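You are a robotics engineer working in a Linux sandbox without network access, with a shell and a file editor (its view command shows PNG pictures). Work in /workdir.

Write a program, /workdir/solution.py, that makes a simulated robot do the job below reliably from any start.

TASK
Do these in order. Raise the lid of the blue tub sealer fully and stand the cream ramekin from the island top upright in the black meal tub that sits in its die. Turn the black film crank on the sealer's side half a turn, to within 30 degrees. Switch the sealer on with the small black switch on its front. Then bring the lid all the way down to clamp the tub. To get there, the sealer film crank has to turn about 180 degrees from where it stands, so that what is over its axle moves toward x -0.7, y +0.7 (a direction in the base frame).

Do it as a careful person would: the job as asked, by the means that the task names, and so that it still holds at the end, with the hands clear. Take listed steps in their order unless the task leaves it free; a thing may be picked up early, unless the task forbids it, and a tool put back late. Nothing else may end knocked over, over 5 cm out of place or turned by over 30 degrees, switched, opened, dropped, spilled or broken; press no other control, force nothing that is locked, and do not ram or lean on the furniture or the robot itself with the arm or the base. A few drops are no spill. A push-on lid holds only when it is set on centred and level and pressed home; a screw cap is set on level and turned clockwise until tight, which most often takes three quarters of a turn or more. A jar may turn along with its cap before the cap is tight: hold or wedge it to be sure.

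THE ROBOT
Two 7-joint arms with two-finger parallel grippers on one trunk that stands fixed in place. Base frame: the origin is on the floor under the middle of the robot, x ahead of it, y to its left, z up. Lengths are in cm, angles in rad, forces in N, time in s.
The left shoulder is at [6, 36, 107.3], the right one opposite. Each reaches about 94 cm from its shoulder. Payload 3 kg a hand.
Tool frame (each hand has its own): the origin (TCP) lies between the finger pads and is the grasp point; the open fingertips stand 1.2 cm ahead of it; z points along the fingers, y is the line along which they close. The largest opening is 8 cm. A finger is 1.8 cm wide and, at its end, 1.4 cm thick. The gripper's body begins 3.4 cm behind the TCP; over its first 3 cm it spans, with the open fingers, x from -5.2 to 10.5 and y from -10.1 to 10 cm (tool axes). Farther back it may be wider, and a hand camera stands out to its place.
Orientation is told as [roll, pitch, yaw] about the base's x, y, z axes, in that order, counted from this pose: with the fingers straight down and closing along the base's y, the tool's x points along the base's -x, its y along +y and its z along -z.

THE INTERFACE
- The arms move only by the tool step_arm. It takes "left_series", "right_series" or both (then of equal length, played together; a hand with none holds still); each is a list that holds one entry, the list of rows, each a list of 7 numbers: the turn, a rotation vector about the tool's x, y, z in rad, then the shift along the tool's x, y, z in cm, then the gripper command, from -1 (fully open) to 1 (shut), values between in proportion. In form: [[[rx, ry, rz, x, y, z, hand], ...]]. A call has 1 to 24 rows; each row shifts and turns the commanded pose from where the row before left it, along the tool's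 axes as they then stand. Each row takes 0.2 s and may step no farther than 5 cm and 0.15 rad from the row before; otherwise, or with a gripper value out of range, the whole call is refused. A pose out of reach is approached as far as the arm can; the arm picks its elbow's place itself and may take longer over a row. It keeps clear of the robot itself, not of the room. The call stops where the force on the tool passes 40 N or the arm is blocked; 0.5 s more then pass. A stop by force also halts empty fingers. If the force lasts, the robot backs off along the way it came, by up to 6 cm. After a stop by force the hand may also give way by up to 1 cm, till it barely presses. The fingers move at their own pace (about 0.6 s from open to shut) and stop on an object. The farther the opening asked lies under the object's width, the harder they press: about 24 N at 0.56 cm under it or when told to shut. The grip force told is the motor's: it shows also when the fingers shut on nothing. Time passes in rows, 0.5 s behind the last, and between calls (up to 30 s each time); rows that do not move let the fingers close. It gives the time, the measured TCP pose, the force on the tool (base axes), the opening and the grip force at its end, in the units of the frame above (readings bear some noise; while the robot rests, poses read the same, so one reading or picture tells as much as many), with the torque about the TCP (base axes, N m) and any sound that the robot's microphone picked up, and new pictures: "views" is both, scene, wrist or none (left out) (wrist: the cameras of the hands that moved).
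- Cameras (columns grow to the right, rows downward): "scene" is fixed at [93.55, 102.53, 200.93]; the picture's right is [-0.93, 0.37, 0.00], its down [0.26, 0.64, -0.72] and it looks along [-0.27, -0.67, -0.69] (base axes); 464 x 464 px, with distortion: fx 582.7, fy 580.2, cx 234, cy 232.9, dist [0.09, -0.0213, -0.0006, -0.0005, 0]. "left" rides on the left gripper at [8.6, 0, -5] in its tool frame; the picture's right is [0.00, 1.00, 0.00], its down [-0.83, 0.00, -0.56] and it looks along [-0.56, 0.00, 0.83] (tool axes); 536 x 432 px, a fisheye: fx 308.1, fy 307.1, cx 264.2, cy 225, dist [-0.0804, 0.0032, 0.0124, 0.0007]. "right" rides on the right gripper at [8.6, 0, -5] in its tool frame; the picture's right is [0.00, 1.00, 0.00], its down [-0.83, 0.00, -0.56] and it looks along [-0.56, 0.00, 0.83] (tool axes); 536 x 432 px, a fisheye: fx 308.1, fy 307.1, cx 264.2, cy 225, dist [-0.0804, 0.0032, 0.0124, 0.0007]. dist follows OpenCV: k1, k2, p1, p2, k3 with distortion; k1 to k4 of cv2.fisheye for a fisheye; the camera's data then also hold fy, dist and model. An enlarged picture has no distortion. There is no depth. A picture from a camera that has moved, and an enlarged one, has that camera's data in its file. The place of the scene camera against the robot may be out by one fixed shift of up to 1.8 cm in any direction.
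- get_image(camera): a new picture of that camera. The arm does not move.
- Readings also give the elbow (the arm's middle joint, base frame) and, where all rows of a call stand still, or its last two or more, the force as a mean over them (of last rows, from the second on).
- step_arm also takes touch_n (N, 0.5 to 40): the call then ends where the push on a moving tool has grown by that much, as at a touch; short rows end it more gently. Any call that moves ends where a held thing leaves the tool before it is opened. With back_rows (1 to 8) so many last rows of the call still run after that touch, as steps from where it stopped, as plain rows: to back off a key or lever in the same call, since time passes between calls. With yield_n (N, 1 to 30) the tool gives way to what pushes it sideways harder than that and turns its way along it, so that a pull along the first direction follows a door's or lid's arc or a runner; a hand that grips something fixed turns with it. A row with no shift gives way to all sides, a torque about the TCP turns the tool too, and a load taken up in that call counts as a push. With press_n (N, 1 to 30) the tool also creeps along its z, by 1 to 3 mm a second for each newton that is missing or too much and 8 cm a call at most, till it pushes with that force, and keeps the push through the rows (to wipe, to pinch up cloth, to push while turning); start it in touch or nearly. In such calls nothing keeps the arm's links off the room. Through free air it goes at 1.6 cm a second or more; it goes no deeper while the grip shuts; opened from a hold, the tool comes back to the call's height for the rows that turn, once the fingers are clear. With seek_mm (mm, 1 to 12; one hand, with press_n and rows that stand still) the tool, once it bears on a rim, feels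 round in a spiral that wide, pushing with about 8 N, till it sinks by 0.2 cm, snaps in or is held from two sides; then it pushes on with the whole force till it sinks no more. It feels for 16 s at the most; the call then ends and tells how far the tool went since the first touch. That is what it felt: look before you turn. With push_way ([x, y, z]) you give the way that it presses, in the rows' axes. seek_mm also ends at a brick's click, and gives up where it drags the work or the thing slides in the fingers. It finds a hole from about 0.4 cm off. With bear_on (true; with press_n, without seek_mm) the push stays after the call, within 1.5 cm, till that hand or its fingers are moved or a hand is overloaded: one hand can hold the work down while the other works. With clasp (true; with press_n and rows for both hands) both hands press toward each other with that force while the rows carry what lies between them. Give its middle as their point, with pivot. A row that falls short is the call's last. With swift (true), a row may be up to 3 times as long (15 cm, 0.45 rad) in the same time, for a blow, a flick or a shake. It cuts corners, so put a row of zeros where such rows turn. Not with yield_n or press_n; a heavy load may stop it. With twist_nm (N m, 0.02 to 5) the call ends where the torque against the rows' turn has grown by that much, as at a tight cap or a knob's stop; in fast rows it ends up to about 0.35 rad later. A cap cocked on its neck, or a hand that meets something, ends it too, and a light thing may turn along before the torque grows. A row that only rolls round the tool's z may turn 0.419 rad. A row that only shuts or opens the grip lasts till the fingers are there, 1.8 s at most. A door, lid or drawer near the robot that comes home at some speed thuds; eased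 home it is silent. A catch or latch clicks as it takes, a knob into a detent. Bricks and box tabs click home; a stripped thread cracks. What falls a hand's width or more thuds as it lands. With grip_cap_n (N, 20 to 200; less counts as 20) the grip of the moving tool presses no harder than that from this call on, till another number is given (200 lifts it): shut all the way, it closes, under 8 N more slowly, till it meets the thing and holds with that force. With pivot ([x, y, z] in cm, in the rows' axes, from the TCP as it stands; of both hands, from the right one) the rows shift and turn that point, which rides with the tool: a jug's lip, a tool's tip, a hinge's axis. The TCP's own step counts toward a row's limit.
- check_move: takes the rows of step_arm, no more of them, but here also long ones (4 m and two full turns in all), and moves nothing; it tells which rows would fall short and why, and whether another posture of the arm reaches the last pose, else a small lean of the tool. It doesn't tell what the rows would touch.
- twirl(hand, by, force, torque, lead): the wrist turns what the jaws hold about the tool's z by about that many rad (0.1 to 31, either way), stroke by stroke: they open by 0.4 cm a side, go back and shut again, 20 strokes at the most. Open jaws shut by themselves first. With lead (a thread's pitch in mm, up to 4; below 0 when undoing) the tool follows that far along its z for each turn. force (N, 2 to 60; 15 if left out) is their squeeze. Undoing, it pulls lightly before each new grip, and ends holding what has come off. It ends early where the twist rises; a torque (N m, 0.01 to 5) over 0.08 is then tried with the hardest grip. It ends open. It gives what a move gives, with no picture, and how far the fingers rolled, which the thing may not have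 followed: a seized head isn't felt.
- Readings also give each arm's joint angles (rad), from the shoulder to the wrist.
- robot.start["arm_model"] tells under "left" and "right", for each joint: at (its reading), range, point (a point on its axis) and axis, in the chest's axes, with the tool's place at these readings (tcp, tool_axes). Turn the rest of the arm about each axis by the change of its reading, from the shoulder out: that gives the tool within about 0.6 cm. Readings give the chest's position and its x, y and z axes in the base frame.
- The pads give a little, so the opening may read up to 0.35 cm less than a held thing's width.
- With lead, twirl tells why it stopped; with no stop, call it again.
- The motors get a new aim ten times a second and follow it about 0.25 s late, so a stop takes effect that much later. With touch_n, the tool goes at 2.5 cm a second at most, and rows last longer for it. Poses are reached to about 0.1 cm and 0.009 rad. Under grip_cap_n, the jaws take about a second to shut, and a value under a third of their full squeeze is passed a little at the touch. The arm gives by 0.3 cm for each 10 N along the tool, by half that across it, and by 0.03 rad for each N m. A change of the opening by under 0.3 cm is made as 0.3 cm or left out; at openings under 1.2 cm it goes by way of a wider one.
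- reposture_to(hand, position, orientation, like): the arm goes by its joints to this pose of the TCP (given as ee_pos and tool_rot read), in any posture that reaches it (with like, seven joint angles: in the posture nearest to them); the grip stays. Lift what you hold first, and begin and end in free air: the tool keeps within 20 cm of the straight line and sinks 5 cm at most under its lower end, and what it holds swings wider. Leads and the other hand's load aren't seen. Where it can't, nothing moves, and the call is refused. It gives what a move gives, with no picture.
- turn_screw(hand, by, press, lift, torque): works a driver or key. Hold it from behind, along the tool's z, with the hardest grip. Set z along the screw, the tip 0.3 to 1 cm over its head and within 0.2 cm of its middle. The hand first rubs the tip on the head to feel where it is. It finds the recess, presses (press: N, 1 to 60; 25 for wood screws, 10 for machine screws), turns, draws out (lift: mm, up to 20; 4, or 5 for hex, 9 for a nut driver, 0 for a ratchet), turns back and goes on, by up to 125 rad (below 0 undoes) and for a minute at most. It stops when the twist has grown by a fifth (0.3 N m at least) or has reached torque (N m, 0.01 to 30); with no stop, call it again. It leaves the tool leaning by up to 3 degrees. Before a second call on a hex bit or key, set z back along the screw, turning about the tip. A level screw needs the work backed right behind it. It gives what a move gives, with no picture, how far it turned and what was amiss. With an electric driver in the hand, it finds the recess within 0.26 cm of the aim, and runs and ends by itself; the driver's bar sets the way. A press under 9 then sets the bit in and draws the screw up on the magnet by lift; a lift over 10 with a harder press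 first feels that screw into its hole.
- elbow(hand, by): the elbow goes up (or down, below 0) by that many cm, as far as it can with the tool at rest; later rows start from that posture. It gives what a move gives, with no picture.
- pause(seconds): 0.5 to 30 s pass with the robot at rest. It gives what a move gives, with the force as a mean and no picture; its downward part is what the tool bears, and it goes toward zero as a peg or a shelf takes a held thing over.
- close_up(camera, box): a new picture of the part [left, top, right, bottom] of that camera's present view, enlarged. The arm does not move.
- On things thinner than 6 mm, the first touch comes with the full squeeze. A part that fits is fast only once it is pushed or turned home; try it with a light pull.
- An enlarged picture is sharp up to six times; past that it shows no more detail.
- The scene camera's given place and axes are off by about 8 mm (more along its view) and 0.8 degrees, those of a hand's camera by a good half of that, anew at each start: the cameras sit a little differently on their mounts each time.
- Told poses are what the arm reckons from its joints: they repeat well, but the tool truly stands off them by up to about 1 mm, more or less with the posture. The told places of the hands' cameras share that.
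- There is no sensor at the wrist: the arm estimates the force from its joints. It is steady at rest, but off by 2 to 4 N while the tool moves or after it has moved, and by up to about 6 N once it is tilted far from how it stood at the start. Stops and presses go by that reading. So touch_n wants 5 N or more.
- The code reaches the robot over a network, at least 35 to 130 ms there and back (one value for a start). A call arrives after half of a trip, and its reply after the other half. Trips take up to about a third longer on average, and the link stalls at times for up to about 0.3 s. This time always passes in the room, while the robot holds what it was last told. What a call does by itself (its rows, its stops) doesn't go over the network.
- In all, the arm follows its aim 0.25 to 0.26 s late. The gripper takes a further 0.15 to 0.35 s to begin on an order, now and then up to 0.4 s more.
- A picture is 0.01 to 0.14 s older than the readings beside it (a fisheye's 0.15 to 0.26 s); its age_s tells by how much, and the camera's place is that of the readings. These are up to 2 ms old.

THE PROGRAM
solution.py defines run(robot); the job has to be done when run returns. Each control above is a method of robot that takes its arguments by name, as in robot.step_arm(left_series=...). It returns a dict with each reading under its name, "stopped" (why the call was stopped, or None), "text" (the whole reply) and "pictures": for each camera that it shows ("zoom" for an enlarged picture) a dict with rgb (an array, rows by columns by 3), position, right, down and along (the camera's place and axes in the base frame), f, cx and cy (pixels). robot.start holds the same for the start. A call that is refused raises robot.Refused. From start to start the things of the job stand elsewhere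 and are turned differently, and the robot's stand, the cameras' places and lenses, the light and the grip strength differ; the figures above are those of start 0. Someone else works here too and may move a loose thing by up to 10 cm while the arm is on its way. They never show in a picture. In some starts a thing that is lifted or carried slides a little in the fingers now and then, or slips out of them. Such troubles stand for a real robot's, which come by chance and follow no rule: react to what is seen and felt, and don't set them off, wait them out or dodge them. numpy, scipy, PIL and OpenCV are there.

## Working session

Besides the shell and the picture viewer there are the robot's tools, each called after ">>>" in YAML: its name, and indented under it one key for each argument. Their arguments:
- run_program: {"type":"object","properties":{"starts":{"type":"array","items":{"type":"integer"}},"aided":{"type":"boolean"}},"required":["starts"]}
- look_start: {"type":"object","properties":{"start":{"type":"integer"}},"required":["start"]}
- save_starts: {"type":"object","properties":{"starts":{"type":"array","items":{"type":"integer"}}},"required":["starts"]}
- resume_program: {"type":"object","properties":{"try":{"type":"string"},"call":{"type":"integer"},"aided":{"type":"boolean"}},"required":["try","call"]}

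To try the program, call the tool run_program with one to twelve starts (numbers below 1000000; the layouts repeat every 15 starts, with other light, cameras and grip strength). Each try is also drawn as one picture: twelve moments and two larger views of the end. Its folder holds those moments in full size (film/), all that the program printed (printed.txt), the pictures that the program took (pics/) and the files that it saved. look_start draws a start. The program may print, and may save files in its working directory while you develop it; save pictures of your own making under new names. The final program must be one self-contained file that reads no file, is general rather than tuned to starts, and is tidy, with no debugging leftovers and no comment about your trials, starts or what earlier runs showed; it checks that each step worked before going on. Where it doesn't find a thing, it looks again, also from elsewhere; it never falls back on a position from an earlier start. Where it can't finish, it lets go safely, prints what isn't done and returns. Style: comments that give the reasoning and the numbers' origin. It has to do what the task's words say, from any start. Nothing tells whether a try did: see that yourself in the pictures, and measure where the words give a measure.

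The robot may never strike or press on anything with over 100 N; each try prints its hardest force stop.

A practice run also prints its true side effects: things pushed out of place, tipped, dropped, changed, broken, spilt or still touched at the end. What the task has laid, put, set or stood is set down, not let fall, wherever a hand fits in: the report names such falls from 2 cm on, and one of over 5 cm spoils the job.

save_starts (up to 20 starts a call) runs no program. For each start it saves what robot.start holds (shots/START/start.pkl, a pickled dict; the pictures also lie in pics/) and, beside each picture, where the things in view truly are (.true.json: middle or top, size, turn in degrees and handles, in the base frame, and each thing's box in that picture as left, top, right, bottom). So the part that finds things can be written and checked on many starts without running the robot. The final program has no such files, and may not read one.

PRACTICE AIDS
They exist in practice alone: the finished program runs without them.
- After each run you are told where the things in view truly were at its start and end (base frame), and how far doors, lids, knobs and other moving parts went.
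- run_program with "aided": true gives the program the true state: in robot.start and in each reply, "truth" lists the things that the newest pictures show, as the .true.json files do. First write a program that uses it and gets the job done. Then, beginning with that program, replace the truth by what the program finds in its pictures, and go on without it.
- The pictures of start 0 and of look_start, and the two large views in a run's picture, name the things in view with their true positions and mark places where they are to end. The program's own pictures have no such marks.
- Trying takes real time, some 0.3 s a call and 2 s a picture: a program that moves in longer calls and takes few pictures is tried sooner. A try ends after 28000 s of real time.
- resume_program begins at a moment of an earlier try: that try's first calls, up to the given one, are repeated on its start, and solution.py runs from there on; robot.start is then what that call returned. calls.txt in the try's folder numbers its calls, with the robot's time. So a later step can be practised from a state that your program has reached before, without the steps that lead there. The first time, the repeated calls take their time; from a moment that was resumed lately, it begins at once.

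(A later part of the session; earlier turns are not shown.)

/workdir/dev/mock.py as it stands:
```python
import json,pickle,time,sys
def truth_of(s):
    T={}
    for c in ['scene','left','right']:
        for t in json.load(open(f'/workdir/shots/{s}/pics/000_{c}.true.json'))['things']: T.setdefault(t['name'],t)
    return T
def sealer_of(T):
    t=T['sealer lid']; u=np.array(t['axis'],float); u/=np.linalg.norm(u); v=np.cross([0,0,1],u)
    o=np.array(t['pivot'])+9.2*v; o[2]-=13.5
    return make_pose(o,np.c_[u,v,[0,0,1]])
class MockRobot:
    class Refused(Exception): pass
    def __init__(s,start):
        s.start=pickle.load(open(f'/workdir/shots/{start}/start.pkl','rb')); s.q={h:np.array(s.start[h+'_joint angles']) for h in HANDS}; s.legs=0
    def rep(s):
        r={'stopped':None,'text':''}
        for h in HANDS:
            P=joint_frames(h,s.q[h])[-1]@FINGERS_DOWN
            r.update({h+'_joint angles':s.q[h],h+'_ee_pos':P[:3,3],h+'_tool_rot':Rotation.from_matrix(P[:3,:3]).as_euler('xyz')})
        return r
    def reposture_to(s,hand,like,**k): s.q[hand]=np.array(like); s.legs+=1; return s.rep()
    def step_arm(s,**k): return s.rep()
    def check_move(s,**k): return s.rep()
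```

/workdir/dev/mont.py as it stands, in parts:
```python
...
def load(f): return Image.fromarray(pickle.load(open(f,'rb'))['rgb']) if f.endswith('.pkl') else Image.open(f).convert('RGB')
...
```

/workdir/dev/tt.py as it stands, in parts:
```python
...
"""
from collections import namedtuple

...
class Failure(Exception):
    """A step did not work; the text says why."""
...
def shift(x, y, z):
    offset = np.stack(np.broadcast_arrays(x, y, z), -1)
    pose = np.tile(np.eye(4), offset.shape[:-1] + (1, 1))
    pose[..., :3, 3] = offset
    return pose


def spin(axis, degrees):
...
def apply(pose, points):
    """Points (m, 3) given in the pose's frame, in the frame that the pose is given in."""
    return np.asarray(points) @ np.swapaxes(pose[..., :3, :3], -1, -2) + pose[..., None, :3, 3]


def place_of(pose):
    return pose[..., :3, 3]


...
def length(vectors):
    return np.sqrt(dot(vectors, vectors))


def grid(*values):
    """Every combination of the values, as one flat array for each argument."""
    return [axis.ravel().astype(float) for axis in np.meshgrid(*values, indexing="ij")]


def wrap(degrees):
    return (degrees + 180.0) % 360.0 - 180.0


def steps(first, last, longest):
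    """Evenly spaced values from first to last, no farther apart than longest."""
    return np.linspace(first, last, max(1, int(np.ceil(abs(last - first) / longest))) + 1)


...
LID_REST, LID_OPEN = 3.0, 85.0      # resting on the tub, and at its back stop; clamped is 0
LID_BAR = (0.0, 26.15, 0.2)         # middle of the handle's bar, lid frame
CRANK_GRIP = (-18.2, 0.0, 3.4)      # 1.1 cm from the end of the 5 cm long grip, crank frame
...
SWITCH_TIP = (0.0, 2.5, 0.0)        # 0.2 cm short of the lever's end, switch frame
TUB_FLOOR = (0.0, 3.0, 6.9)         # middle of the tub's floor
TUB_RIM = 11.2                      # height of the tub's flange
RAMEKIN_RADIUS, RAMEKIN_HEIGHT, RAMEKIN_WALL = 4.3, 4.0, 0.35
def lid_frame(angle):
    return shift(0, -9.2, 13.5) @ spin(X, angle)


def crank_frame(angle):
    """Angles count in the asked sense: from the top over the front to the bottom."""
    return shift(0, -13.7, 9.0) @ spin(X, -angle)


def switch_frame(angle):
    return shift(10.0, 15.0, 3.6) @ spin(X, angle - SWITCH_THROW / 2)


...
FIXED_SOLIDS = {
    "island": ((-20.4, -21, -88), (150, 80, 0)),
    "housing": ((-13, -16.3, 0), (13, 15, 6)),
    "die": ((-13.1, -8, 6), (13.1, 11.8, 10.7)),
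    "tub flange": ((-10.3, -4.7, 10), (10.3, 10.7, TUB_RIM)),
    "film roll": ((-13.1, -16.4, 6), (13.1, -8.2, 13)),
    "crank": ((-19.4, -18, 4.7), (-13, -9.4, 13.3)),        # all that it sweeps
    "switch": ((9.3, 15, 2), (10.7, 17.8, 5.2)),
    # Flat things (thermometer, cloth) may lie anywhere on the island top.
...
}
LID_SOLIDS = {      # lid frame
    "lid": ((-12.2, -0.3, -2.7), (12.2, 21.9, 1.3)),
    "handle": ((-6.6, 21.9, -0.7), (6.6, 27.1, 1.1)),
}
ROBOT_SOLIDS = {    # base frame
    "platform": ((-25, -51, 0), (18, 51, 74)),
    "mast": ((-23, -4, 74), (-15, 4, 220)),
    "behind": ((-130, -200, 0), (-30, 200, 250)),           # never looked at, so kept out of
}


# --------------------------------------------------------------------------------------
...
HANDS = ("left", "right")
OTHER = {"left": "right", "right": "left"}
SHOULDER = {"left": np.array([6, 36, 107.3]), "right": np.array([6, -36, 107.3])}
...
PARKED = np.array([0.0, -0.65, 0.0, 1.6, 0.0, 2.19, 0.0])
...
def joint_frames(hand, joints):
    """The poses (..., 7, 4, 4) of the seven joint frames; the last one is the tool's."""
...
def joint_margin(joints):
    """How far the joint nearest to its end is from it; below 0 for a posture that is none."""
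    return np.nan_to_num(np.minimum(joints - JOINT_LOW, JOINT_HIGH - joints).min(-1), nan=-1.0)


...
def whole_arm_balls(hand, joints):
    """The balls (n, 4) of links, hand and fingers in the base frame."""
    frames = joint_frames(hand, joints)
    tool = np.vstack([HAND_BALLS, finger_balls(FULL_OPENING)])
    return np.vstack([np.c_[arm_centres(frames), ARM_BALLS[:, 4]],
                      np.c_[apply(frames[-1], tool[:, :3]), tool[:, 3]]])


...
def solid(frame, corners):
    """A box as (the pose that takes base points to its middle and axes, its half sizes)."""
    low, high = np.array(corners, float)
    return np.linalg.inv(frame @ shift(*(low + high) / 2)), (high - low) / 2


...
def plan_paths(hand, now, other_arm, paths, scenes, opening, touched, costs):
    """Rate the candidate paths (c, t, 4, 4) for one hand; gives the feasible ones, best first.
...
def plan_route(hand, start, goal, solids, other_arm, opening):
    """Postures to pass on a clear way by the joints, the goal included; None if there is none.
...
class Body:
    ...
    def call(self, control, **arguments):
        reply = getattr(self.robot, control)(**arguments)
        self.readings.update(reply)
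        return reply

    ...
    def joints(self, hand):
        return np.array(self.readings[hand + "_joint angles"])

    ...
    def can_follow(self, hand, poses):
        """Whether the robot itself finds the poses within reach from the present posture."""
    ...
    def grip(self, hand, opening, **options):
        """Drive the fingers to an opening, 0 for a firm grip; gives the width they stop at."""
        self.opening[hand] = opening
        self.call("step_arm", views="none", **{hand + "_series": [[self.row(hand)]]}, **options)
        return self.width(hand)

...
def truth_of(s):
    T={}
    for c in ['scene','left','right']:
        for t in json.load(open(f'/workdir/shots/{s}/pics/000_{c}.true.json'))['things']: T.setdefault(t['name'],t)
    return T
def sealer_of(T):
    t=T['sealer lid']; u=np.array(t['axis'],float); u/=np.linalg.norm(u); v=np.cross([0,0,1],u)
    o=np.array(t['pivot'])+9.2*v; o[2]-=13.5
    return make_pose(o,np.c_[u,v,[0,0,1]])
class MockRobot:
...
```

View /workdir/start0/pics/000_scene.png

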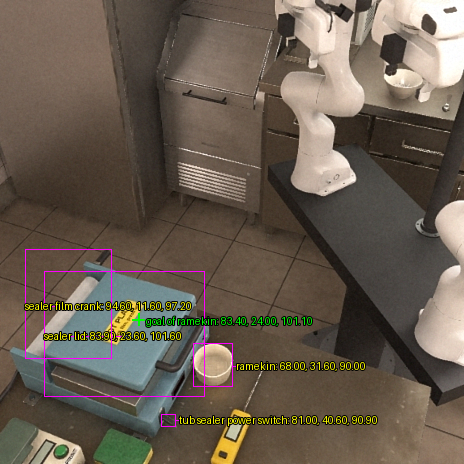

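```bash
cd /workdir; ls runs runs/006_start8 runs/006_start8/pics runs/006_start8/film; cat runs/006_start8/printed.txt | cut -c1-260; python3 - <<'E'
import json
for t in json.load(open('/workdir/shots/0/pics/000_scene.true.json'))['things']: print(t)
E
```

```text
runs:
002_start1
003_start1
004_start1
005_start1
006_start8

runs/006_start8:
calls.txt
film
film.png
pics
printed.txt
solution.py

runs/006_start8/film:
00_0s.png
01_16s.png
02_23s.png
03_40s.png
04_50s.png
05_67s.png
06_81s.png
07_97s.png
08_103s.png
09_119s.png
10_125s.png
11_129s.png

runs/006_start8/pics:
000_left.json
000_left.png
000_right.json
000_right.png
000_scene.json
000_scene.png
012_scene.json
012_scene.png
014_scene.json
014_scene.png
016_scene.json
016_scene.png
018_scene.json
018_scene.png
020_scene.json
020_scene.png
022_scene.json
022_scene.png
024_scene.json
024_scene.png
026_scene.json
026_scene.png
029_scene.json
029_scene.png
039_left.json
039_left.png
042_left.json
042_left.png
044_scene.json
044_scene.png
046_scene.json
046_scene.png
047_left.json
047_left.png
049_scene.json
049_scene.png
050_left.json
050_left.png
052_scene.json
052_scene.png
055_scene.json
055_scene.png
056_left.json
056_left.png
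067_scene.json
067_scene.png
069_scene.json
069_scene.png
071_scene.json
071_scene.png
073_scene.json
073_scene.png
075_scene.json
075_scene.png
077_scene.json
077_scene.png
079_scene.json
079_scene.png
082_scene.json
082_scene.png
093_scene.json
093_scene.png
095_scene.json
095_scene.png
097_scene.json
097_scene.png
099_scene.json
099_scene.png
101_scene.json
101_scene.png
104_scene.json
104_scene.png
113_scene.json
113_scene.png
115_scene.json
115_scene.png
117_scene.json
117_scene.png
119_scene.json
119_scene.png
121_scene.json
121_scene.png
123_scene.json
123_scene.png
125_scene.json
125_scene.png
127_scene.json
127_scene.png
129_scene.json
129_scene.png
131_scene.json
131_scene.png
134_scene.json
134_scene.png
lid left 3.0 83.0 2.501356374038671 joint diff [ 0.02  -0.011 -0.025  0.     0.013  0.009 -0.006]
None
grip F [ 2.9 -1.   0.1] w 1.6 err [-0.01 -0.01  0.  ] None [] {'r lid': 3.0, 'mekin': [65.6, 48.8, 90.0], 'crank': -0.0, 'witch': -0.0}
  23 F [  7.   -1.8 -13.7] w 1.6 err [-0.   -0.    0.08] None [] {'r lid': 23.1, 'mekin': [65.6, 48.8, 90.0], 'crank': -0.0, 'witch': -0.0}
  43 F [  4.1   3.1 -13.4] w 1.6 err [-0.03  0.09 -0.03] None [] {'r lid': 42.8, 'mekin': [65.6, 48.8, 90.0], 'crank': -0.0, 'witch': -0.0}
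  63 F [  4.7   4.1 -12.3] w 1.6 err [-0.04  0.11  0.05] None [] {'r lid': 62.7, 'mekin': [65.6, 48.8, 90.0], 'crank': -0.0, 'witch': -0.0}
  83 F [ 3.7  6.7 -8.1] w 1.6 err [-0.05  0.09  0.16] None [] {'r lid': 82.7, 'mekin': [65.6, 48.8, 90.0], 'crank': -0.0, 'witch': -0.0}
  85 F [ 0.6  8.7 -6.1] w 1.6 err [-0.04  0.01  0.15] None [] {'r lid': 84.9, 'mekin': [65.6, 48.8, 90.0], 'crank': -0.0, 'witch': -0.0}
  86 F [-3.6 16.  -4.1] w 1.6 err [-0.06  0.42  0.13] None [] {'r lid': 85.0, 'mekin': [65.6, 48.8, 90.0], 'crank': -0.0, 'witch': -0.0}
  87 F [-11.5  33.9  -4.3] w 1.6 err [-0.06  0.87  0.09] None [] {'r lid': 85.0, 'mekin': [65.6, 48.8, 90.0], 'crank': -0.0, 'witch': -0.0}
released {'r lid': 85.0, 'mekin': [65.6, 48.8, 90.0], 'crank': -0.0, 'witch': -0.0} joint diff [ 0.21  0.07 -0.13 -0.14 -0.08  0.08 -0.01]
every row is in reach
left hand would fall short: row 1 (row 1: the arm is stretched; short by 77.7 cm and 0.0 rad; no clear posture reaches the last pose from here)
None
ramekin F [2.5 1.  6.5] w 0.37 err [0.15 0.03 0.25] None [] {'r lid': 85.0, 'mekin': [65.3, 49.1, 90.2], 'crank': -0.0, 'witch': -0.0}
None
lifted F [ 2.4 -1.4 -4.7] w 0.32 err [ 0.07  0.02 -0.23] None [] {'r lid': 85.0, 'mekin': [65.1, 49.1, 99.6], 'crank': -0.0, 'witch': -0.0}
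None
over F [ 2.3 -0.6 -1.1] w 0.32 err [-0.16 -0.1  -0.13] None [] {'r lid': 85.0, 'mekin': [70.7, 23.5, 97.5], 'crank': -0.0, 'witch': -0.0}
stopped in row 4 (left hand): the force on the tool changed by as much as was asked; the commanded pose now lies on the row's line, as far along as the tool got
down F [ 2.6 -2.   0. ] w 0.32 err [-0.1  -0.11  1.09] stopped in row 4 (left hand): the force on the tool changed by as much as was asked; the commanded pose now lies on the row's line, as far along as the tool got ["stopped in row 4 (left hand): the force on
up F [ 1.6  0.7 -4.1] w 2.41 err [-0.05  0.02  0.  ] None [] {'r lid': 85.0, 'mekin': [70.7, 23.6, 96.9], 'crank': -0.0, 'witch': -0.0}
solution.py:629: UserWarning: Gimbal lock detected. Setting third angle to zero since it is not possible to uniquely determine all angles.
  if self.park(OTHER[plan.hand]) and self.travel(plan.hand, plan.joints[0]):
crank left 0.0 180.0 1.9500949034714368 joint diff [ 0.    -0.001 -0.     0.001 -0.001 -0.002  0.003]
None
grip F [ 0.5 -4.6  0.1] w 1.79 err [-0.04  0.01 -0.03] None [] {'r lid': 85.0, 'mekin': [70.7, 23.6, 96.9], 'crank': 0.3, 'witch': -0.0}
  30 F [-2.1 -1.8 -0.9] w 1.79 err [-0.04 -0.03 -0.03] None [] {'r lid': 85.0, 'mekin': [70.7, 23.6, 96.9], 'crank': 29.9, 'witch': -0.0}
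  60 F [-2.5 -1.8 -0.8] w 1.79 err [-0.05 -0.04  0.05] None [] {'r lid': 85.0, 'mekin': [70.7, 23.6, 96.9], 'crank': 59.1, 'witch': -0.0}
  90 F [-4.7 -3.2  0.2] w 1.79 err [-0.03 -0.02  0.02] None [] {'r lid': 85.0, 'mekin': [70.7, 23.6, 96.9], 'crank': 89.6, 'witch': -0.0}
  120 F [-2.3 -4.1 -0.4] w 1.79 err [-0.04 -0.    0.06] None [] {'r lid': 85.0, 'mekin': [70.7, 23.6, 96.9], 'crank': 119.1, 'witch': -0.0}
  150 F [-4.5 -1.2  0.8] w 1.79 err [-0.01  0.01  0.02] None [] {'r lid': 85.0, 'mekin': [70.7, 23.6, 96.9], 'crank': 149.7, 'witch': -0.0}
  180 F [-4.4  0.9  0.7] w 1.79 err [-0.01  0.02  0.01] None [] {'r lid': 85.0, 'mekin': [70.7, 23.6, 96.9], 'crank': 179.6, 'witch': -0.0}
released {'r lid': 85.0, 'mekin': [70.7, 23.6, 96.9], 'crank': 179.7, 'witch': -0.0} joint diff [ 0.02 -0.01 -0.03 -0.    0.   -0.02 -0.  ]
switch left 0.0 25.0 2.3729271756771055 joint diff [ 0.022 -0.028 -0.052  0.006  0.052 -0.014 -0.016]
None
grip F [2.1 0.  0.5] w 1.19 err [ 0.04 -0.01 -0.01] None [] {'r lid': 85.0, 'mekin': [70.7, 23.6, 96.9], 'crank': 179.7, 'witch': 0.0}
  25 F [  8.2  -5.3 -16.6] w 1.19 err [ 0.03 -0.22 -1.03] None [] {'r lid': 85.0, 'mekin': [70.7, 23.6, 96.9], 'crank': 179.7, 'witch': 1.2}
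  37 F [  8.8  -6.1 -14.7] w 1.21 err [ 0.02 -0.06  0.35] None ['heard: click'] {'r lid': 85.0, 'mekin': [70.7, 23.6, 96.9], 'crank': 179.7, 'witch': 48.0}
  50 F [  8.6  -3.7 -16.8] w 1.19 err [ 0.02  0.11 -0.15] None [] {'r lid': 85.0, 'mekin': [70.7, 23.6, 96.9], 'crank': 179.7, 'witch': 49.1}
  55 F [ 11.1  -1.7 -21.9] w 1.19 err [ 0.03  0.2  -0.31] None [] {'r lid': 85.0, 'mekin': [70.7, 23.6, 96.9], 'crank': 179.7, 'witch': 50.0}
released {'r lid': 85.0, 'mekin': [70.7, 23.6, 96.9], 'crank': 179.7, 'witch': 50.0} joint diff [ 0.01 -0.05 -0.04 -0.    0.07  0.01 -0.03]
lid left 85.0 6.0 2.577845032096366 joint diff [-0.032 -0.006  0.043  0.006 -0.012 -0.006  0.005]
None
grip F [ 1.   1.1 -1.4] w 1.6 err [-0.06  0.03 -0.04] None [] {'r lid': 85.0, 'mekin': [70.7, 23.6, 96.9], 'crank': 179.7, 'witch': 50.0}
  65 F [-0.8 -6.2  0.6] w 1.6 err [-0.05 -0.29  0.08] None [] {'r lid': 65.9, 'mekin': [70.7, 23.6, 96.9], 'crank': 179.7, 'witch': 50.0}
  46 F [-3.8 -5.1 -0.3] w 1.6 err [-0.04 -0.   -0.04] None [] {'r lid': 45.4, 'mekin': [70.7, 23.6, 96.9], 'crank': 179.7, 'witch': 50.0}
  26 F [-0.8 -8.4 -1.5] w 1.6 err [-0.05  0.01 -0.04] None [] {'r lid': 25.6, 'mekin': [70.7, 23.6, 96.9], 'crank': 179.7, 'witch': 50.0}
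  6 F [-1.8 -7.5  0.4] w 1.6 err [-0.02  0.02  0.07] None [] {'r lid': 6.1, 'mekin': [70.7, 23.6, 96.9], 'crank': 179.7, 'witch': 50.0}
  3 F [-3.3 -7.   1. ] w 1.6 err [-0.    0.02 -0.02] None [] {'r lid': 2.9, 'mekin': [70.7, 23.6, 96.9], 'crank': 179.7, 'witch': 50.0}
  2 F [-3.4 -6.4  5. ] w 1.6 err [-0.02  0.02  0.2 ] None [] {'r lid': 2.4, 'mekin': [70.7, 23.6, 96.9], 'crank': 179.7, 'witch': 50.0}
  1 F [-5.2 -7.1 14.5] w 1.6 err [-0.03  0.01  0.46] None [] {'r lid': 1.9, 'mekin': [70.7, 23.6, 96.9], 'crank': 179.7, 'witch': 50.0}
  0 F [-6.4 -7.4 15.6] w 1.6 err [-0.03  0.03  0.02] None ['heard: click'] {'r lid': -0.0, 'mekin': [70.7, 23.6, 96.9], 'crank': 179.7, 'witch': 50.0}
  -1 F [-11.6  -5.5  26.2] w 1.6 err [-0.03  0.02  0.47] None [] {'r lid': -0.0, 'mekin': [70.7, 23.6, 96.9], 'crank': 179.7, 'witch': 50.0}
released {'r lid': 0.1, 'mekin': [70.7, 23.6, 96.9], 'crank': 179.7, 'witch': 50.0} joint diff [-0.1   0.12  0.1  -0.03  0.06  0.06 -0.04]
{'name': 'sealer lid', 'centre': [83.9, 23.6, 101.6], 'handles': [[73.6, 33.9, 103.1]], 'moves': 'turns', 'axis': [0.71, 0.71, 0.0], 'pivot': [92.1, 15.4, 101.5], 'now': 3.0, 'shut_open': [0.0, 85.0], 'box': [44, 271, 204, 396]}
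{'name': 'ramekin', 'centre': [68.0, 31.6, 90.0], 'size': [8.6, 8.6, 4.0], 'yaw': 170.0, 'tilt': 0, 'foot_top_z': [88.0, 92.0], 'box': [193, 343, 232, 386]}
{'name': 'sealer film crank', 'centre': [94.6, 11.6, 97.2], 'handles': [[83.2, 0.2, 100.4]], 'moves': 'turns', 'axis': [-0.71, -0.71, 0.0], 'pivot': [95.2, 12.2, 97.0], 'now': -0.0, 'shut_open': [0.0, 360.0], 'box': [25, 249, 111, 358]}
{'name': 'tub sealer power switch', 'centre': [81.0, 40.6, 90.9], 'handles': [[80.5, 41.1, 90.6]], 'moves': 'turns', 'axis': [0.71, 0.71, 0.0], 'pivot': [82.0, 39.6, 91.6], 'now': -0.0, 'shut_open': [0.0, 50.0], 'box': [161, 414, 175, 426]}
```

View /workdir/runs/006_start8/film.png

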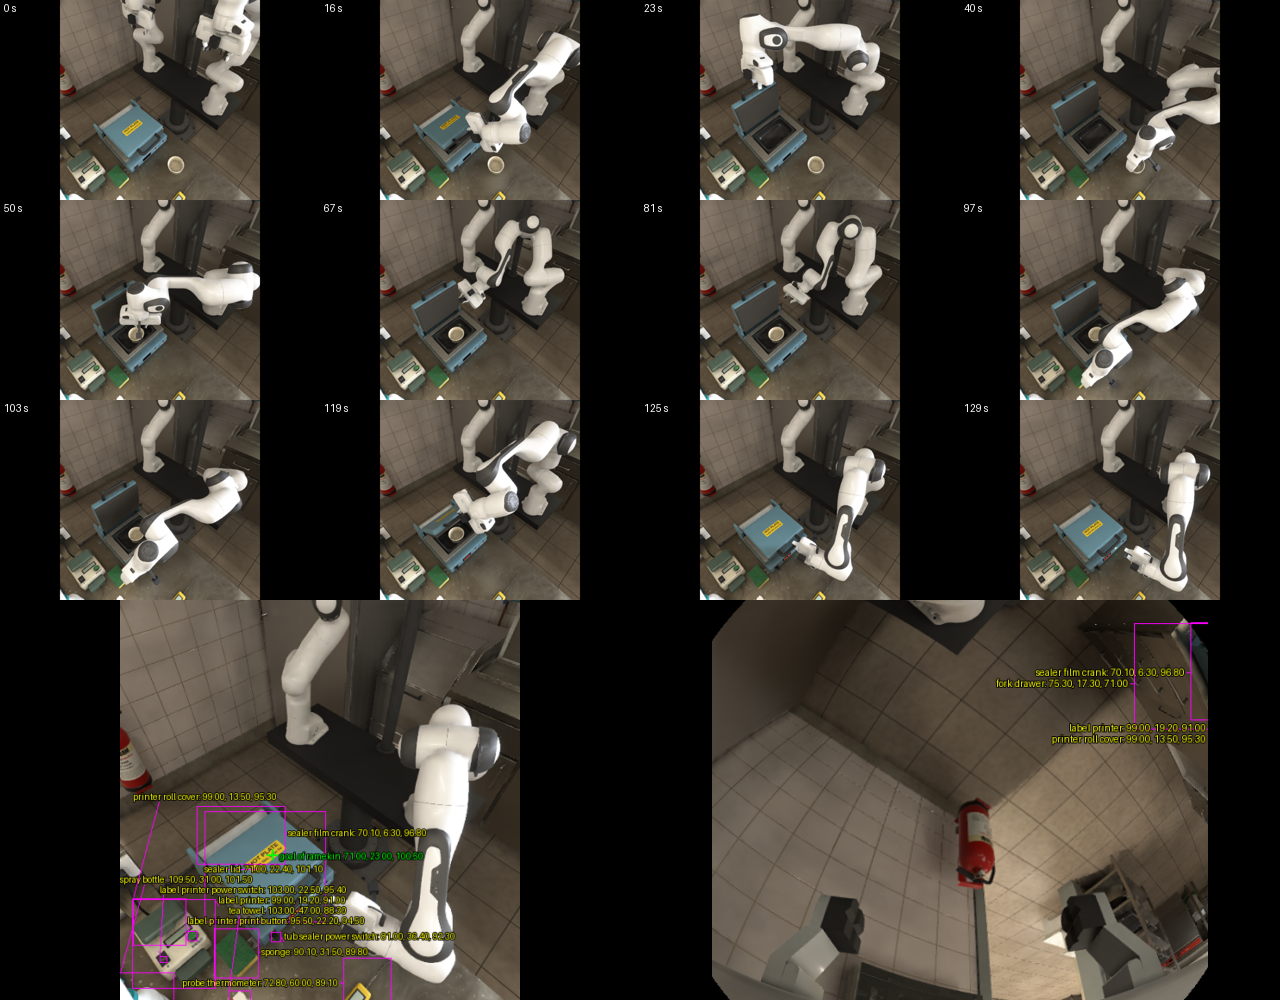

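```bash
cd /workdir; cat dev/mont.py; python3 dev/mont.py 3 runs/006_start8/pics/{039,042,047,050,056}_left.png runs/006_start8/pics/134_scene.png
```

```text
import sys,pickle,numpy as np
from PIL import Image
def load(f): return Image.fromarray(pickle.load(open(f,'rb'))['rgb']) if f.endswith('.pkl') else Image.open(f).convert('RGB')
n=int(sys.argv[1]); ims=[load(f) for f in sys.argv[2:]]
w=max(i.width for i in ims);h=max(i.height for i in ims)
M=Image.new('RGB',(w*n,h*((len(ims)+n-1)//n)))
for i,im in enumerate(ims): M.paste(im,(i%n*w,i//n*h))
M.save('/workdir/pics/m.png')
```

View /workdir/pics/m.png

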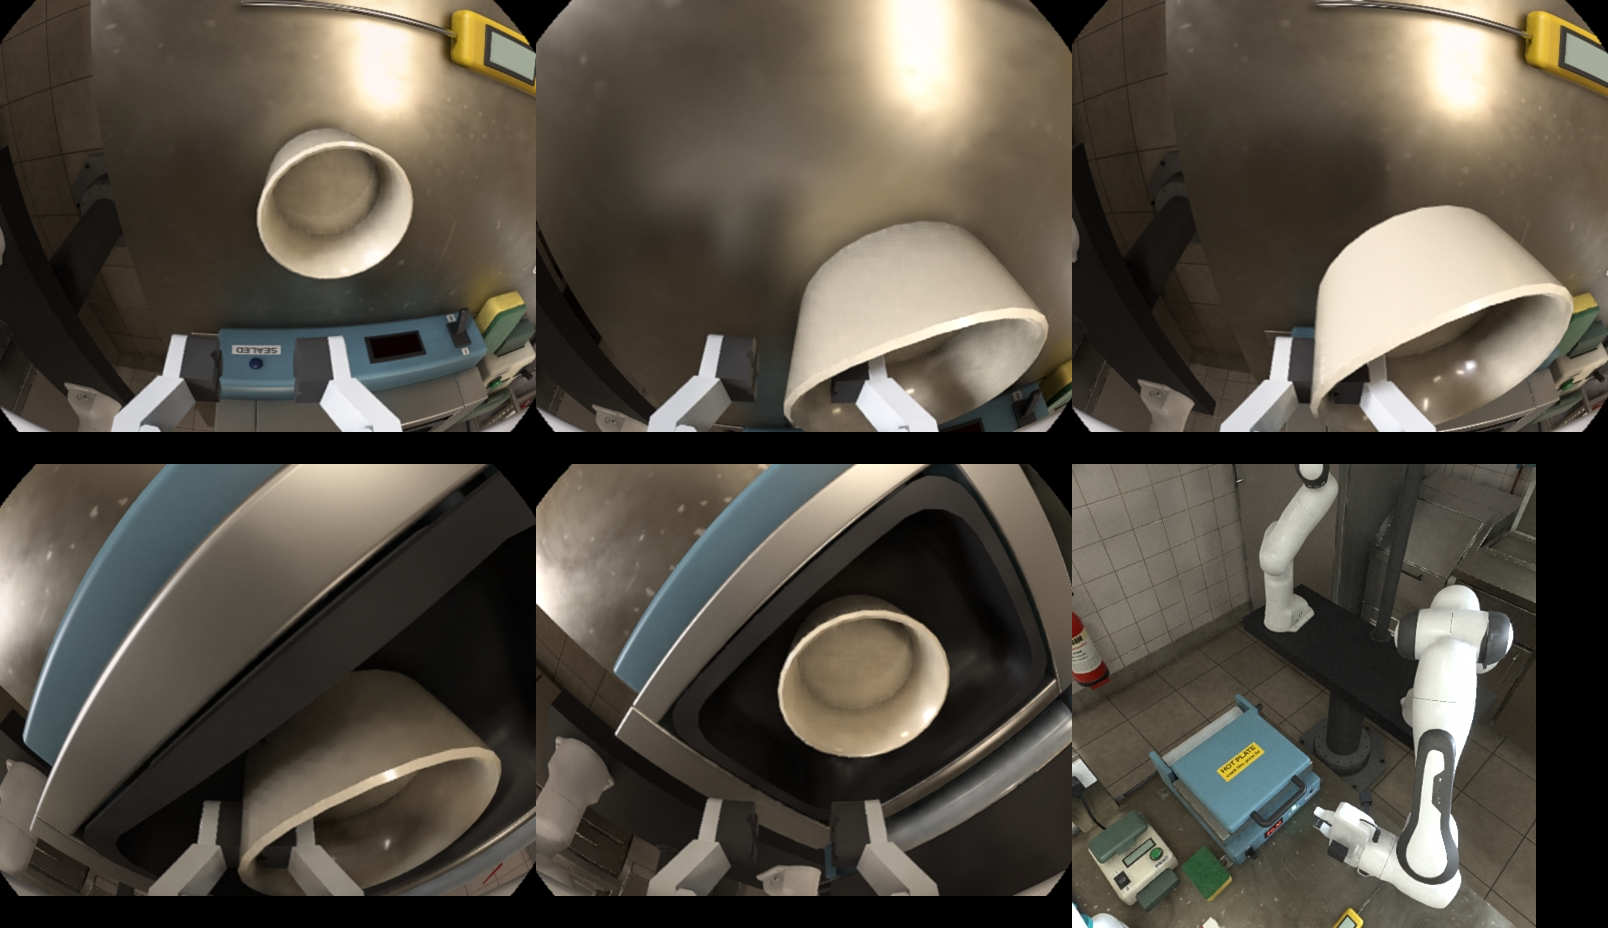

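```bash
cd /workdir/dev; python3 - <<'E'
import re
s=open('p1_base.py').read()
s=s.replace('''    "crank": ((-19.4, -18, 4.7), (-13, -9.4, 13.3)),        # all that it sweeps
''','')
s=s.replace('''LID_SOLIDS = {      # lid frame
    "lid": ((-12.2, -0.3, -2.7), (12.2, 21.9, 1.3)),
    "handle": ((-6.6, 21.9, -0.7), (6.6, 27.1, 1.1)),
}
''','''LID_SOLIDS = {      # lid frame
    "lid": ((-12.2, -0.3, -2.7), (12.2, 21.9, 1.3)),
    "lid bar": ((-6.6, 25.3, -0.7), (6.6, 27.1, 1.1)),
    "near leg": ((-6.6, 21.9, -0.7), (-4.9, 27.1, 1.1)),
    "far leg": ((4.9, 21.9, -0.7), (6.6, 27.1, 1.1)),
}
CRANK_SOLIDS = {    # crank frame
    "crank arm": ((-14.4, -1, -1.6), (-13, 1, 4.2)),
    "crank grip": ((-19.4, -0.9, 2.5), (-14.2, 0.9, 4.3)),
}
''')
open('p1_base.py','w').write(s)
E
cat > p6_job.py <<'E'


# A part that turns about a fixed axis, and the ways to hold it.  grasps(angles) gives the
# tool's poses (candidates, angles, 4, 4) in the sealer frame; widths is what a good grip reads.
Hinged = namedtuple("Hinged", "name frame grasps costs opening widths stride touched")
BACK_OFF = shift(0, 0, np.array([-7.0, -3.5]))


def hinged_lid():
    """The bar is taken at any pitch about it, and with the fingers slanting across it."""
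    along, pitch, slant, flip = grid([-2, 2], range(-75, 76, 15), range(-45, 46, 15), [0, 180])
    hold = (shift(*LID_BAR) @ shift(along, 0, 0) @ spin(X, 90 + pitch) @ spin(Y, slant)
            @ spin(Z, flip) @ shift(0, 0, 0.2))
    return Hinged("lid", lid_frame, lambda angles: lid_frame(angles) @ hold[:, None],
                  0.5 * (pitch / 60) ** 2 + 0.2 * (slant / 45) ** 2, 3.6, (1.2, 2.1), 7.0,
                  ("lid bar",))


def hinged_crank():
    """The grip is taken from its end, with the fingers along it or slanting across it."""
    roll, slant = grid(range(0, 360, 20), range(-75, 76, 15))
    hold = shift(*CRANK_GRIP) @ spin(X, roll) @ spin(Y, 90 + slant)
    return Hinged("crank", crank_frame, lambda angles: crank_frame(angles) @ hold[:, None],
                  0.3 * np.sin(np.radians(roll)) ** 2 + 0.2 * (slant / 60) ** 2, 3.6, (1.2, 2.2),
                  10.0, ("crank grip",))


def hinged_switch():
    """The lever is pinched by its sides from above; it turns between the pads as it is lifted."""
    pitch, slant, flip = grid(range(40, 91, 4), [-5, 0, 5], [0, 180])
    hold = spin(X, 90 + pitch) @ spin(Z, 90 + flip) @ spin(X, slant) @ shift(0, 0, -0.5)

    def grasps(angles):
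        return shift(*apply(switch_frame(angles), [SWITCH_TIP])[:, 0].T) @ hold[:, None]

    return Hinged("switch", switch_frame, grasps, 0.03 * abs(slant),
                  2.6, (0.3, 1.4), 12.5, ("switch", "flat things"))


class Job:
    def __init__(self, body):
        self.body = body
        self.sealer = None          # its frame in the base frame
        self.angles = {"lid": LID_REST, "crank": 0.0, "switch": 0.0}
        self.loaded = False

    def solids(self, **angles):
        angles = {**self.angles, **angles}
        groups = [(np.eye(4), ROBOT_SOLIDS), (self.sealer, FIXED_SOLIDS),
                  (self.sealer @ lid_frame(angles["lid"]), LID_SOLIDS),
                  (self.sealer @ crank_frame(angles["crank"]), CRANK_SOLIDS)]
        solids = {name: solid(frame, box) for frame, boxes in groups for name, box in boxes.items()}
        if not self.loaded:
            solids["ramekin"] = solid(self.sealer @ shift(0, 0, 1.2), FIXED_SOLIDS["flat things"])
        return solids

    def parking(self, hand):
        """The folded posture, turned so that the hand keeps away from sealer and other arm."""
        options = np.tile(PARKED, (7, 1))
        options[:, 0] = np.linspace(-0.9, 0.9, 7)
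        places = place_of(joint_frames(hand, options)[:, -1])
        away = 2 * length(places - place_of(self.sealer)) + length(places - SHOULDER[OTHER[hand]])
        return options[np.argmax(away)]

    def travel(self, hand, goal):
        for _ in range(3):
            other = whole_arm_balls(OTHER[hand], self.body.joints(OTHER[hand]))
            route = plan_route(hand, self.body.joints(hand), goal, self.solids(), other,
                               self.body.opening[hand])
            if route is None:
                return False
            if self.body.travel(hand, route):
                return True
        return False

    def park(self, hand):
        goal = self.parking(hand)
        return np.abs(self.body.joints(hand) - goal).max() < 0.1 or self.travel(hand, goal)

    def plan(self, paths, scenes, opening, touched, costs, hands=HANDS):
        plans = []
        for hand in hands:
            other = whole_arm_balls(OTHER[hand], self.parking(OTHER[hand]))
            plans += plan_paths(hand, self.body.joints(hand), other, paths, scenes, opening,
                                touched, costs)
        return sorted(plans, key=lambda plan: -plan.score)

    def begin(self, plans, opening):
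        """Go to the start of the best plan that the robot itself agrees with; gives that plan."""
        for _ in range(4):
            if not plans:
                break
            plan = plans[0]
            if self.park(OTHER[plan.hand]) and self.travel(plan.hand, plan.joints[0]):
                if self.body.can_follow(plan.hand, plan.path):
                    self.body.grip(plan.hand, opening)
                    return plan
            plans = [other for other in plans if other.hand != plan.hand
                     or np.abs(other.joints - plan.joints).max() > 0.4]
        raise Failure("found no clear way for either arm")

    def plan_stroke(self, part, first, last):
        """Plans that come in to a part, turn it from the first angle to the last and back off."""
        angles = steps(first, last, part.stride)
        arc = self.sealer @ part.grasps(angles)
        paths = np.concatenate([arc[:, :1] @ BACK_OFF, arc, arc[:, -1:] @ BACK_OFF[::-1]], 1)
        scenes = [self.solids(**{part.name: angle}) for angle in np.pad(angles, 2, "edge")]
        return self.plan(paths, scenes, part.opening, part.touched, part.costs)

    def split_turn(self, part, goal):
        """The angles at which the strokes end.  A turn is rated by its worst stroke; it is
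        split at its quarters only where one stroke would leave little room."""
        marks = np.linspace(self.angles[part.name], goal, 5)

        @cache
        def score(first, last):
            plans = self.plan_stroke(part, marks[first], marks[last])
            return plans[0].score if plans else -np.inf

        best, best_ends = -np.inf, None
        for pauses in (pauses for count in range(4) for pauses in combinations((2, 1, 3), count)):
            if best > 2.1 - 0.4 * len(pauses):
                break
            ends = sorted([*pauses, 4])
            worst = min(map(score, [0] + ends, ends)) - 0.4 * len(pauses)
            if worst > best:
                best, best_ends = worst, marks[ends]
        if best_ends is None:
            raise Failure(f"neither arm reaches the {part.name}")
        return best_ends

    def plan_carry(self, foot):
        """Plans that pinch the ramekin's wall, lift it over the die and stand it in the tub."""
        pick, place, lean, flip = grid(range(0, 360, 30), [45, 68, 90, 112, 135, 225, 248, 270, 292, 315],
                                       [-20, 0, 20], [0, 180])
        turn = wrap(place - pick)
        pick, turn, lean, flip = (a[np.abs(turn) < 140] for a in (pick, turn, lean, flip))
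        hold = (shift(0, RAMEKIN_RADIUS - RAMEKIN_WALL / 2, RAMEKIN_HEIGHT) @ spin(X, -7)
                @ shift(0, 0, -1.1) @ spin(Y, 180 + lean) @ spin(Z, flip))
        start = apply(np.linalg.inv(self.sealer), [foot])[0]
        high = TUB_RIM + 3
        share = np.r_[np.zeros(7), np.linspace(0, 1, 11), np.ones(6)]
        height = np.r_[start[Z] + np.array([10, 7, 3.5, 0]), np.linspace(start[Z], high, 5)[1:-1],
                       np.full(11, high), TUB_FLOOR[Z] + np.array([4, 1.5, 0, 3, 6, 9])]
        way = start + share[:, None] * (TUB_FLOOR - start)
        paths = (self.sealer @ shift(way[:, X], way[:, Y], height)
                 @ spin(Z, pick[:, None] + turn[:, None] * share) @ hold[:, None])
        solids = self.solids()
        solids.pop("ramekin", None)
        return self.plan(paths, [solids] * len(share), 2.4, ("flat things", "die", "tub flange"),
                         0.2 * (lean / 20) ** 2 + 0.3 * np.cos(np.radians(pick + turn)) ** 2)
E
sed -i 's/^from collections import namedtuple/from collections import namedtuple\nfrom functools import cache\nfrom itertools import combinations/' p1_base.py
cat > t_plan.py <<'E'
def show(name,job,p,n,t0,extra=''):
    print(f' | {name} {p.hand[0]} {p.score:.2f} m{joint_margin(p.joints).min():.2f} c{extra} l{job.body.robot.legs} {time.time()-t0:.0f}s',end=''); job.body.robot.legs=0
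for s in sys.argv[1:]:
    T=truth_of(s); r=MockRobot(s); job=Job(Body(r)); job.sealer=sealer_of(T); foot=np.array(T['ramekin']['centre'])-[0,0,2]
    print('\nL',s,end='')
    def swing(part,b):
        t0=time.time()
        for e in job.split_turn(part,b):
            a=job.angles[part.name]; plans=job.plan_stroke(part,a,e); p=job.begin(plans,part.opening)
            show(f'{part.name} {a:.0f}-{e:.0f}',job,p,len(plans),t0,round(part.costs[p.choice],2)); r.q[p.hand]=p.joints[-1]; job.body.call('step_arm'); job.angles[part.name]=e; t0=time.time()
    try:
        swing(hinged_lid(),85)
        t0=time.time(); plans=job.plan_carry(foot); p=job.begin(plans,2.4); show('carry',job,p,len(plans),t0); r.q[p.hand]=p.joints[-1]; job.body.call('step_arm'); job.loaded=True
        swing(hinged_crank(),180); swing(hinged_switch(),50); swing(hinged_lid(),0)
    except Failure as e: print('   FAIL',e,end='')
print()
E
cat p1_base.py p2_arm.py p3_plan.py p5_body.py p6_job.py mock.py t_plan.py > tt.py; export OMP_NUM_THREADS=1 OPENBLAS_NUM_THREADS=1; (python3 -W ignore tt.py 0 1 2 3 4 5 6 > o1.txt 2>&1 & python3 -W ignore tt.py 7 8 9 10 11 12 13 14 > o2.txt 2>&1; wait); cat o1.txt o2.txt
```

```text
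L 0 | lid 3-44 l 2.52 m0.75 c0.03 l6 1s | lid 44-85 l 2.15 m0.36 c0.3 l3 0s | carry l 2.00 m0.49 c l3 0s | crank 0-180 r 1.91 m0.36 c0.0 l6 0s | switch 0-50 l 2.44 m0.82 c0.0 l6 0s | lid 85-42 l 2.03 m0.41 c0.3 l4 1s | lid 42-0 l 2.57 m0.70 c0.03 l3 0s
L 1 | lid 3-44 l 2.64 m0.74 c0.03 l5 0s | lid 44-85 l 2.50 m0.62 c0.15 l2 0s | carry l 2.12 m0.76 c l2 1s | crank 0-180 l 1.71 m0.32 c0.17 l7 1s | switch 0-50 l 2.42 m0.54 c0.0 l4 1s | lid 85-42 l 2.47 m0.47 c0.15 l3 0s | lid 42-0 l 2.69 m0.80 c0.03 l3 0s
L 2 | lid 3-44 l 2.65 m0.74 c0.03 l4 0s | lid 44-85 l 2.50 m0.62 c0.15 l2 0s | carry l 2.13 m0.78 c l3 1s | crank 0-180 l 1.71 m0.32 c0.17 l7 1s | switch 0-50 l 2.42 m0.54 c0.0 l4 1s | lid 85-42 l 2.47 m0.47 c0.15 l3 0s | lid 42-0 l 2.69 m0.80 c0.03 l3 0s
L 3 | lid 3-85 r 2.60 m0.68 c0.05 l5 0s | carry r 2.18 m0.63 c l3 0s | crank 0-90 r 2.22 m0.32 c0.32 l4 1s | crank 90-180 r 1.85 m0.25 c0.32 l3 0s | switch 0-50 r 1.75 m0.25 c0.15 l4 0s | lid 85-0 r 2.58 m0.66 c0.05 l4 0s
L 4 | lid 3-85 r 2.64 m0.81 c0.03 l5 0s | carry r 2.01 m0.36 c l4 0s   FAIL neither arm reaches the crank
L 5 | lid 3-44 l 2.58 m0.42 c0.03 l6 1s | lid 44-85 l 2.56 m0.34 c0.03 l1 0s | carry l 2.06 m0.39 c l3 1s | crank 0-180 l 1.69 m0.38 c0.29 l5 10s | switch 0-50 l 2.40 m0.55 c0.0 l4 0s | lid 85-42 l 2.48 m0.40 c0.03 l3 0s | lid 42-0 l 2.57 m0.36 c0.12 l2 0s
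L 6 | lid 3-44 l 2.58 m0.55 c0.03 l7 1s | lid 44-85 l 2.55 m0.34 c0.03 l1 0s | carry l 1.97 m0.37 c l4 1s | crank 0-180 l 1.75 m0.64 c0.22 l4 1s | switch 0-50 l 2.39 m0.55 c0.0 l4 0s | lid 85-42 l 2.47 m0.53 c0.05 l3 0s | lid 42-0 l 2.66 m0.44 c0.03 l2 0s

L 7 | lid 3-44 l 2.59 m0.58 c0.03 l7 1s | lid 44-85 l 2.61 m0.54 c0.05 l2 0s | carry l 2.12 m0.44 c l4 1s | crank 0-180 l 1.62 m0.25 c0.17 l5 24s | switch 0-50 l 2.43 m0.36 c0.0 l4 10s | lid 85-42 l 2.49 m0.34 c0.05 l3 0s | lid 42-0 l 2.68 m0.57 c0.03 l2 0s
L 8 | lid 3-85 l 2.49 m0.35 c0.05 l5 0s | carry l 2.15 m0.62 c l3 1s | crank 0-180 l 1.91 m0.41 c0.0 l4 0s | switch 0-50 l 2.37 m0.57 c0.0 l4 0s | lid 85-0 l 2.51 m0.39 c0.05 l3 0s
L 9 | lid 3-44 l 2.55 m0.67 c0.03 l7 0s | lid 44-85 l 2.41 m0.54 c0.15 l2 0s | carry l 1.59 m0.20 c l3 0s | crank 0-180 l 1.86 m0.32 c0.04 l4 1s | switch 0-50 l 2.36 m0.70 c0.0 l3 0s | lid 85-42 l 2.26 m0.41 c0.12 l2 0s | lid 42-0 l 2.58 m0.67 c0.03 l3 0s
L 10 | lid 3-44 l 2.58 m0.48 c0.03 l7 1s | lid 44-85 l 2.63 m0.45 c0.03 l1 0s | carry l 2.07 m0.47 c l3 1s | crank 0-180 l 1.65 m0.87 c0.29 l5 13s | switch 0-50 l 2.40 m0.38 c0.0 l3 0s | lid 85-42 l 2.53 m0.35 c0.03 l3 1s | lid 42-0 l 2.60 m0.42 c0.12 l2 0s
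L 11 | lid 3-44 l 2.67 m0.74 c0.03 l4 0s | lid 44-85 l 2.50 m0.62 c0.15 l2 0s | carry l 2.14 m0.89 c l3 0s | crank 0-180 l 1.72 m0.32 c0.17 l7 1s | switch 0-50 l 2.42 m0.54 c0.0 l4 1s | lid 85-42 l 2.47 m0.47 c0.15 l3 0s | lid 42-0 l 2.69 m0.80 c0.03 l3 0s
L 12 | lid 3-85 r 2.56 m0.36 c0.05 l4 0s | carry r 1.80 m0.30 c l3 0s | crank 0-90 r 2.16 m0.32 c0.32 l4 1s | crank 90-180 r 1.82 m0.28 c0.32 l3 0s | switch 0-50 r 0.85 m0.16 c0.15 l5 0s | lid 85-0 r 2.51 m0.34 c0.05 l4 0s
L 13 | lid 3-85 r 2.08 m0.43 c0.5 l4 0s | carry l 1.98 m0.64 c l7 0s | crank 0-180 l 0.85 m0.19 c0.14 l6 24s | switch 0-50 r 1.72 m0.74 c0.15 l8 0s | lid 85-0 r 1.97 m0.43 c0.5 l5 0s
L 14 | lid 3-44 l 2.50 m0.75 c0.03 l5 1s | lid 44-85 l 1.83 m0.31 c0.5 l3 0s | carry l 1.97 m0.51 c l3 0s | crank 0-180 r 1.92 m0.47 c0.0 l6 0s | switch 0-50 l 2.44 m0.92 c0.0 l6 0s | lid 85-64 l 2.08 m0.36 c0.5 l2 1s | lid 64-42 l 2.61 m0.36 c0.12 l2 0s | lid 42-0 l 2.43 m0.46 c0.03 l3 0s
```

```bash
cd /workdir/dev; cat > t_dbg.py <<'E'
for s in sys.argv[1:]:
    T=truth_of(s); r=MockRobot(s); job=Job(Body(r)); job.sealer=sealer_of(T); job.angles['lid']=85; job.loaded=True
    part=hinged_crank(); roll, slant = grid(range(0, 360, 20), range(-75, 76, 15))
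    print(s,job.sealer[:3,3])
    for a,b in [(0,5),(0,45),(45,90),(90,135),(135,180),(175,180),(0,90),(90,180),(0,135),(45,180),(0,180)]:
        P=job.plan_stroke(part,a,b)
        print(a,b,len(P),[(p.hand[0],round(p.score,2),roll[p.choice],slant[p.choice],np.round(p.joints[2],1).tolist()) for p in P[:1]])
E
cat p1_base.py p2_arm.py p3_plan.py p5_body.py p6_job.py mock.py t_dbg.py > tt.py; python3 -W ignore tt.py 4 13; python3 - <<'E'
import pickle
s=pickle.load(open('/workdir/shots/4/start.pkl','rb'))
print(s['arm_model']['right'])
E
```

```text
4 [ 29.00538239 -71.39461761  88.        ]
0 5 65 [('r', np.float64(2.32), np.float64(60.0), np.float64(60.0), [-1.0, -0.3, -1.0, 2.6, 0.6, 1.4, -1.1])]
0 45 36 [('r', np.float64(1.73), np.float64(80.0), np.float64(75.0), [-1.1, 0.2, -0.9, 2.3, 0.7, 2.0, -1.3])]
45 90 16 [('r', np.float64(1.08), np.float64(140.0), np.float64(60.0), [-2.3, 0.2, 0.2, 2.5, 0.9, 1.9, -1.2])]
90 135 0 []
135 180 3 [('r', np.float64(0.57), np.float64(260.0), np.float64(15.0), [-2.2, 0.1, -0.1, 2.9, 1.4, 1.7, -0.9])]
175 180 43 [('r', np.float64(1.7), np.float64(200.0), np.float64(60.0), [-2.4, -0.4, 0.6, 2.9, 1.1, 1.1, -1.7])]
0 90 3 [('r', np.float64(0.91), np.float64(140.0), np.float64(45.0), [-1.6, 0.5, -0.6, 2.6, 1.3, 2.4, -0.8])]
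90 180 0 []
0 135 0 []
45 180 0 []
0 180 0 []
13 [ 45. -16.  88.]
0 5 302 [('r', np.float64(2.64), np.float64(180.0), np.float64(-30.0), [0.6, 0.5, 0.7, 1.7, -0.5, 2.1, -0.2])]
0 45 232 [('r', np.float64(2.49), np.float64(200.0), np.float64(-45.0), [1.7, 0.2, -0.5, 2.0, -0.4, 1.6, -0.1])]
45 90 258 [('l', np.float64(2.31), np.float64(260.0), np.float64(30.0), [-0.7, 0.6, 1.0, 2.6, 1.4, 1.5, -0.4])]
90 135 315 [('r', np.float64(2.37), np.float64(300.0), np.float64(-45.0), [1.1, 0.3, 0.1, 2.0, -0.6, 1.5, 0.1])]
135 180 218 [('r', np.float64(2.56), np.float64(340.0), np.float64(-45.0), [0.9, 0.3, 0.3, 2.0, -0.6, 1.5, 0.1])]
175 180 386 [('r', np.float64(2.66), np.float64(0.0), np.float64(-45.0), [0.7, 0.4, 0.4, 2.0, -0.5, 1.6, -0.2])]
0 90 108 [('l', np.float64(2.25), np.float64(260.0), np.float64(30.0), [-0.9, 0.4, 1.3, 2.6, 1.3, 1.4, -0.9])]
90 180 84 [('r', np.float64(1.87), np.float64(20.0), np.float64(0.0), [1.9, 1.2, -1.1, 1.5, -0.1, 2.1, 0.9])]
0 135 15 [('r', np.float64(1.7), np.float64(320.0), np.float64(-30.0), [1.6, 0.8, -0.3, 1.7, -0.9, 2.3, 1.7])]
45 180 46 [('r', np.float64(1.6), np.float64(340.0), np.float64(0.0), [2.0, 1.3, -1.2, 1.5, -0.1, 2.1, 0.9])]
0 180 12 [('r', np.float64(1.66), np.float64(320.0), np.float64(-30.0), [2.1, 1.0, -0.9, 1.8, -0.6, 2.1, 1.4])]
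{'at': [0.10123, -0.68941, -0.10594, 1.63258, -0.0829, 2.19405, -0.0295], 'range': [[-2.86234, 2.86234], [-1.72788, 1.72788], [-2.86234, 2.86234], [0.10472, 3.03687], [-2.86234, 2.86234], [-0.57596, 3.12414], [-3.64774, 2.07694]], 'point': [[6.0, -36.0, 0.0], [6.0, -36.0, 0.0], [-14.0, -38.03, 24.38], [-7.61, -38.26, 29.6], [18.74, -39.71, 58.69], [18.74, -39.71, 58.69], [27.53, -39.97, 47.99]], 'axis': [[0.0, 0.0, 1.0], [-0.101, 0.9949, 0.0], [-0.6328, -0.0642, 0.7716], [-0.0193, 0.9976, 0.0673], [0.8116, -0.0237, 0.5837], [0.0292, 0.9996, 0.0], [0.0001, 0.0, -1.0]], 'slides': [False, False, False, False, False, False, False], 'tcp': [27.54, -39.97, 37.99], 'tool_axes': [[-1.0, -0.0003, -0.0001], [-0.0003, 1.0, 0.0], [0.0001, 0.0, -1.0]]}
```

```bash
cd /workdir; python3 dev/mont.py 3 shots/4/pics/000_{scene,left,right}.png shots/13/pics/000_{scene,left,right}.png
```

```text
(no output)
```

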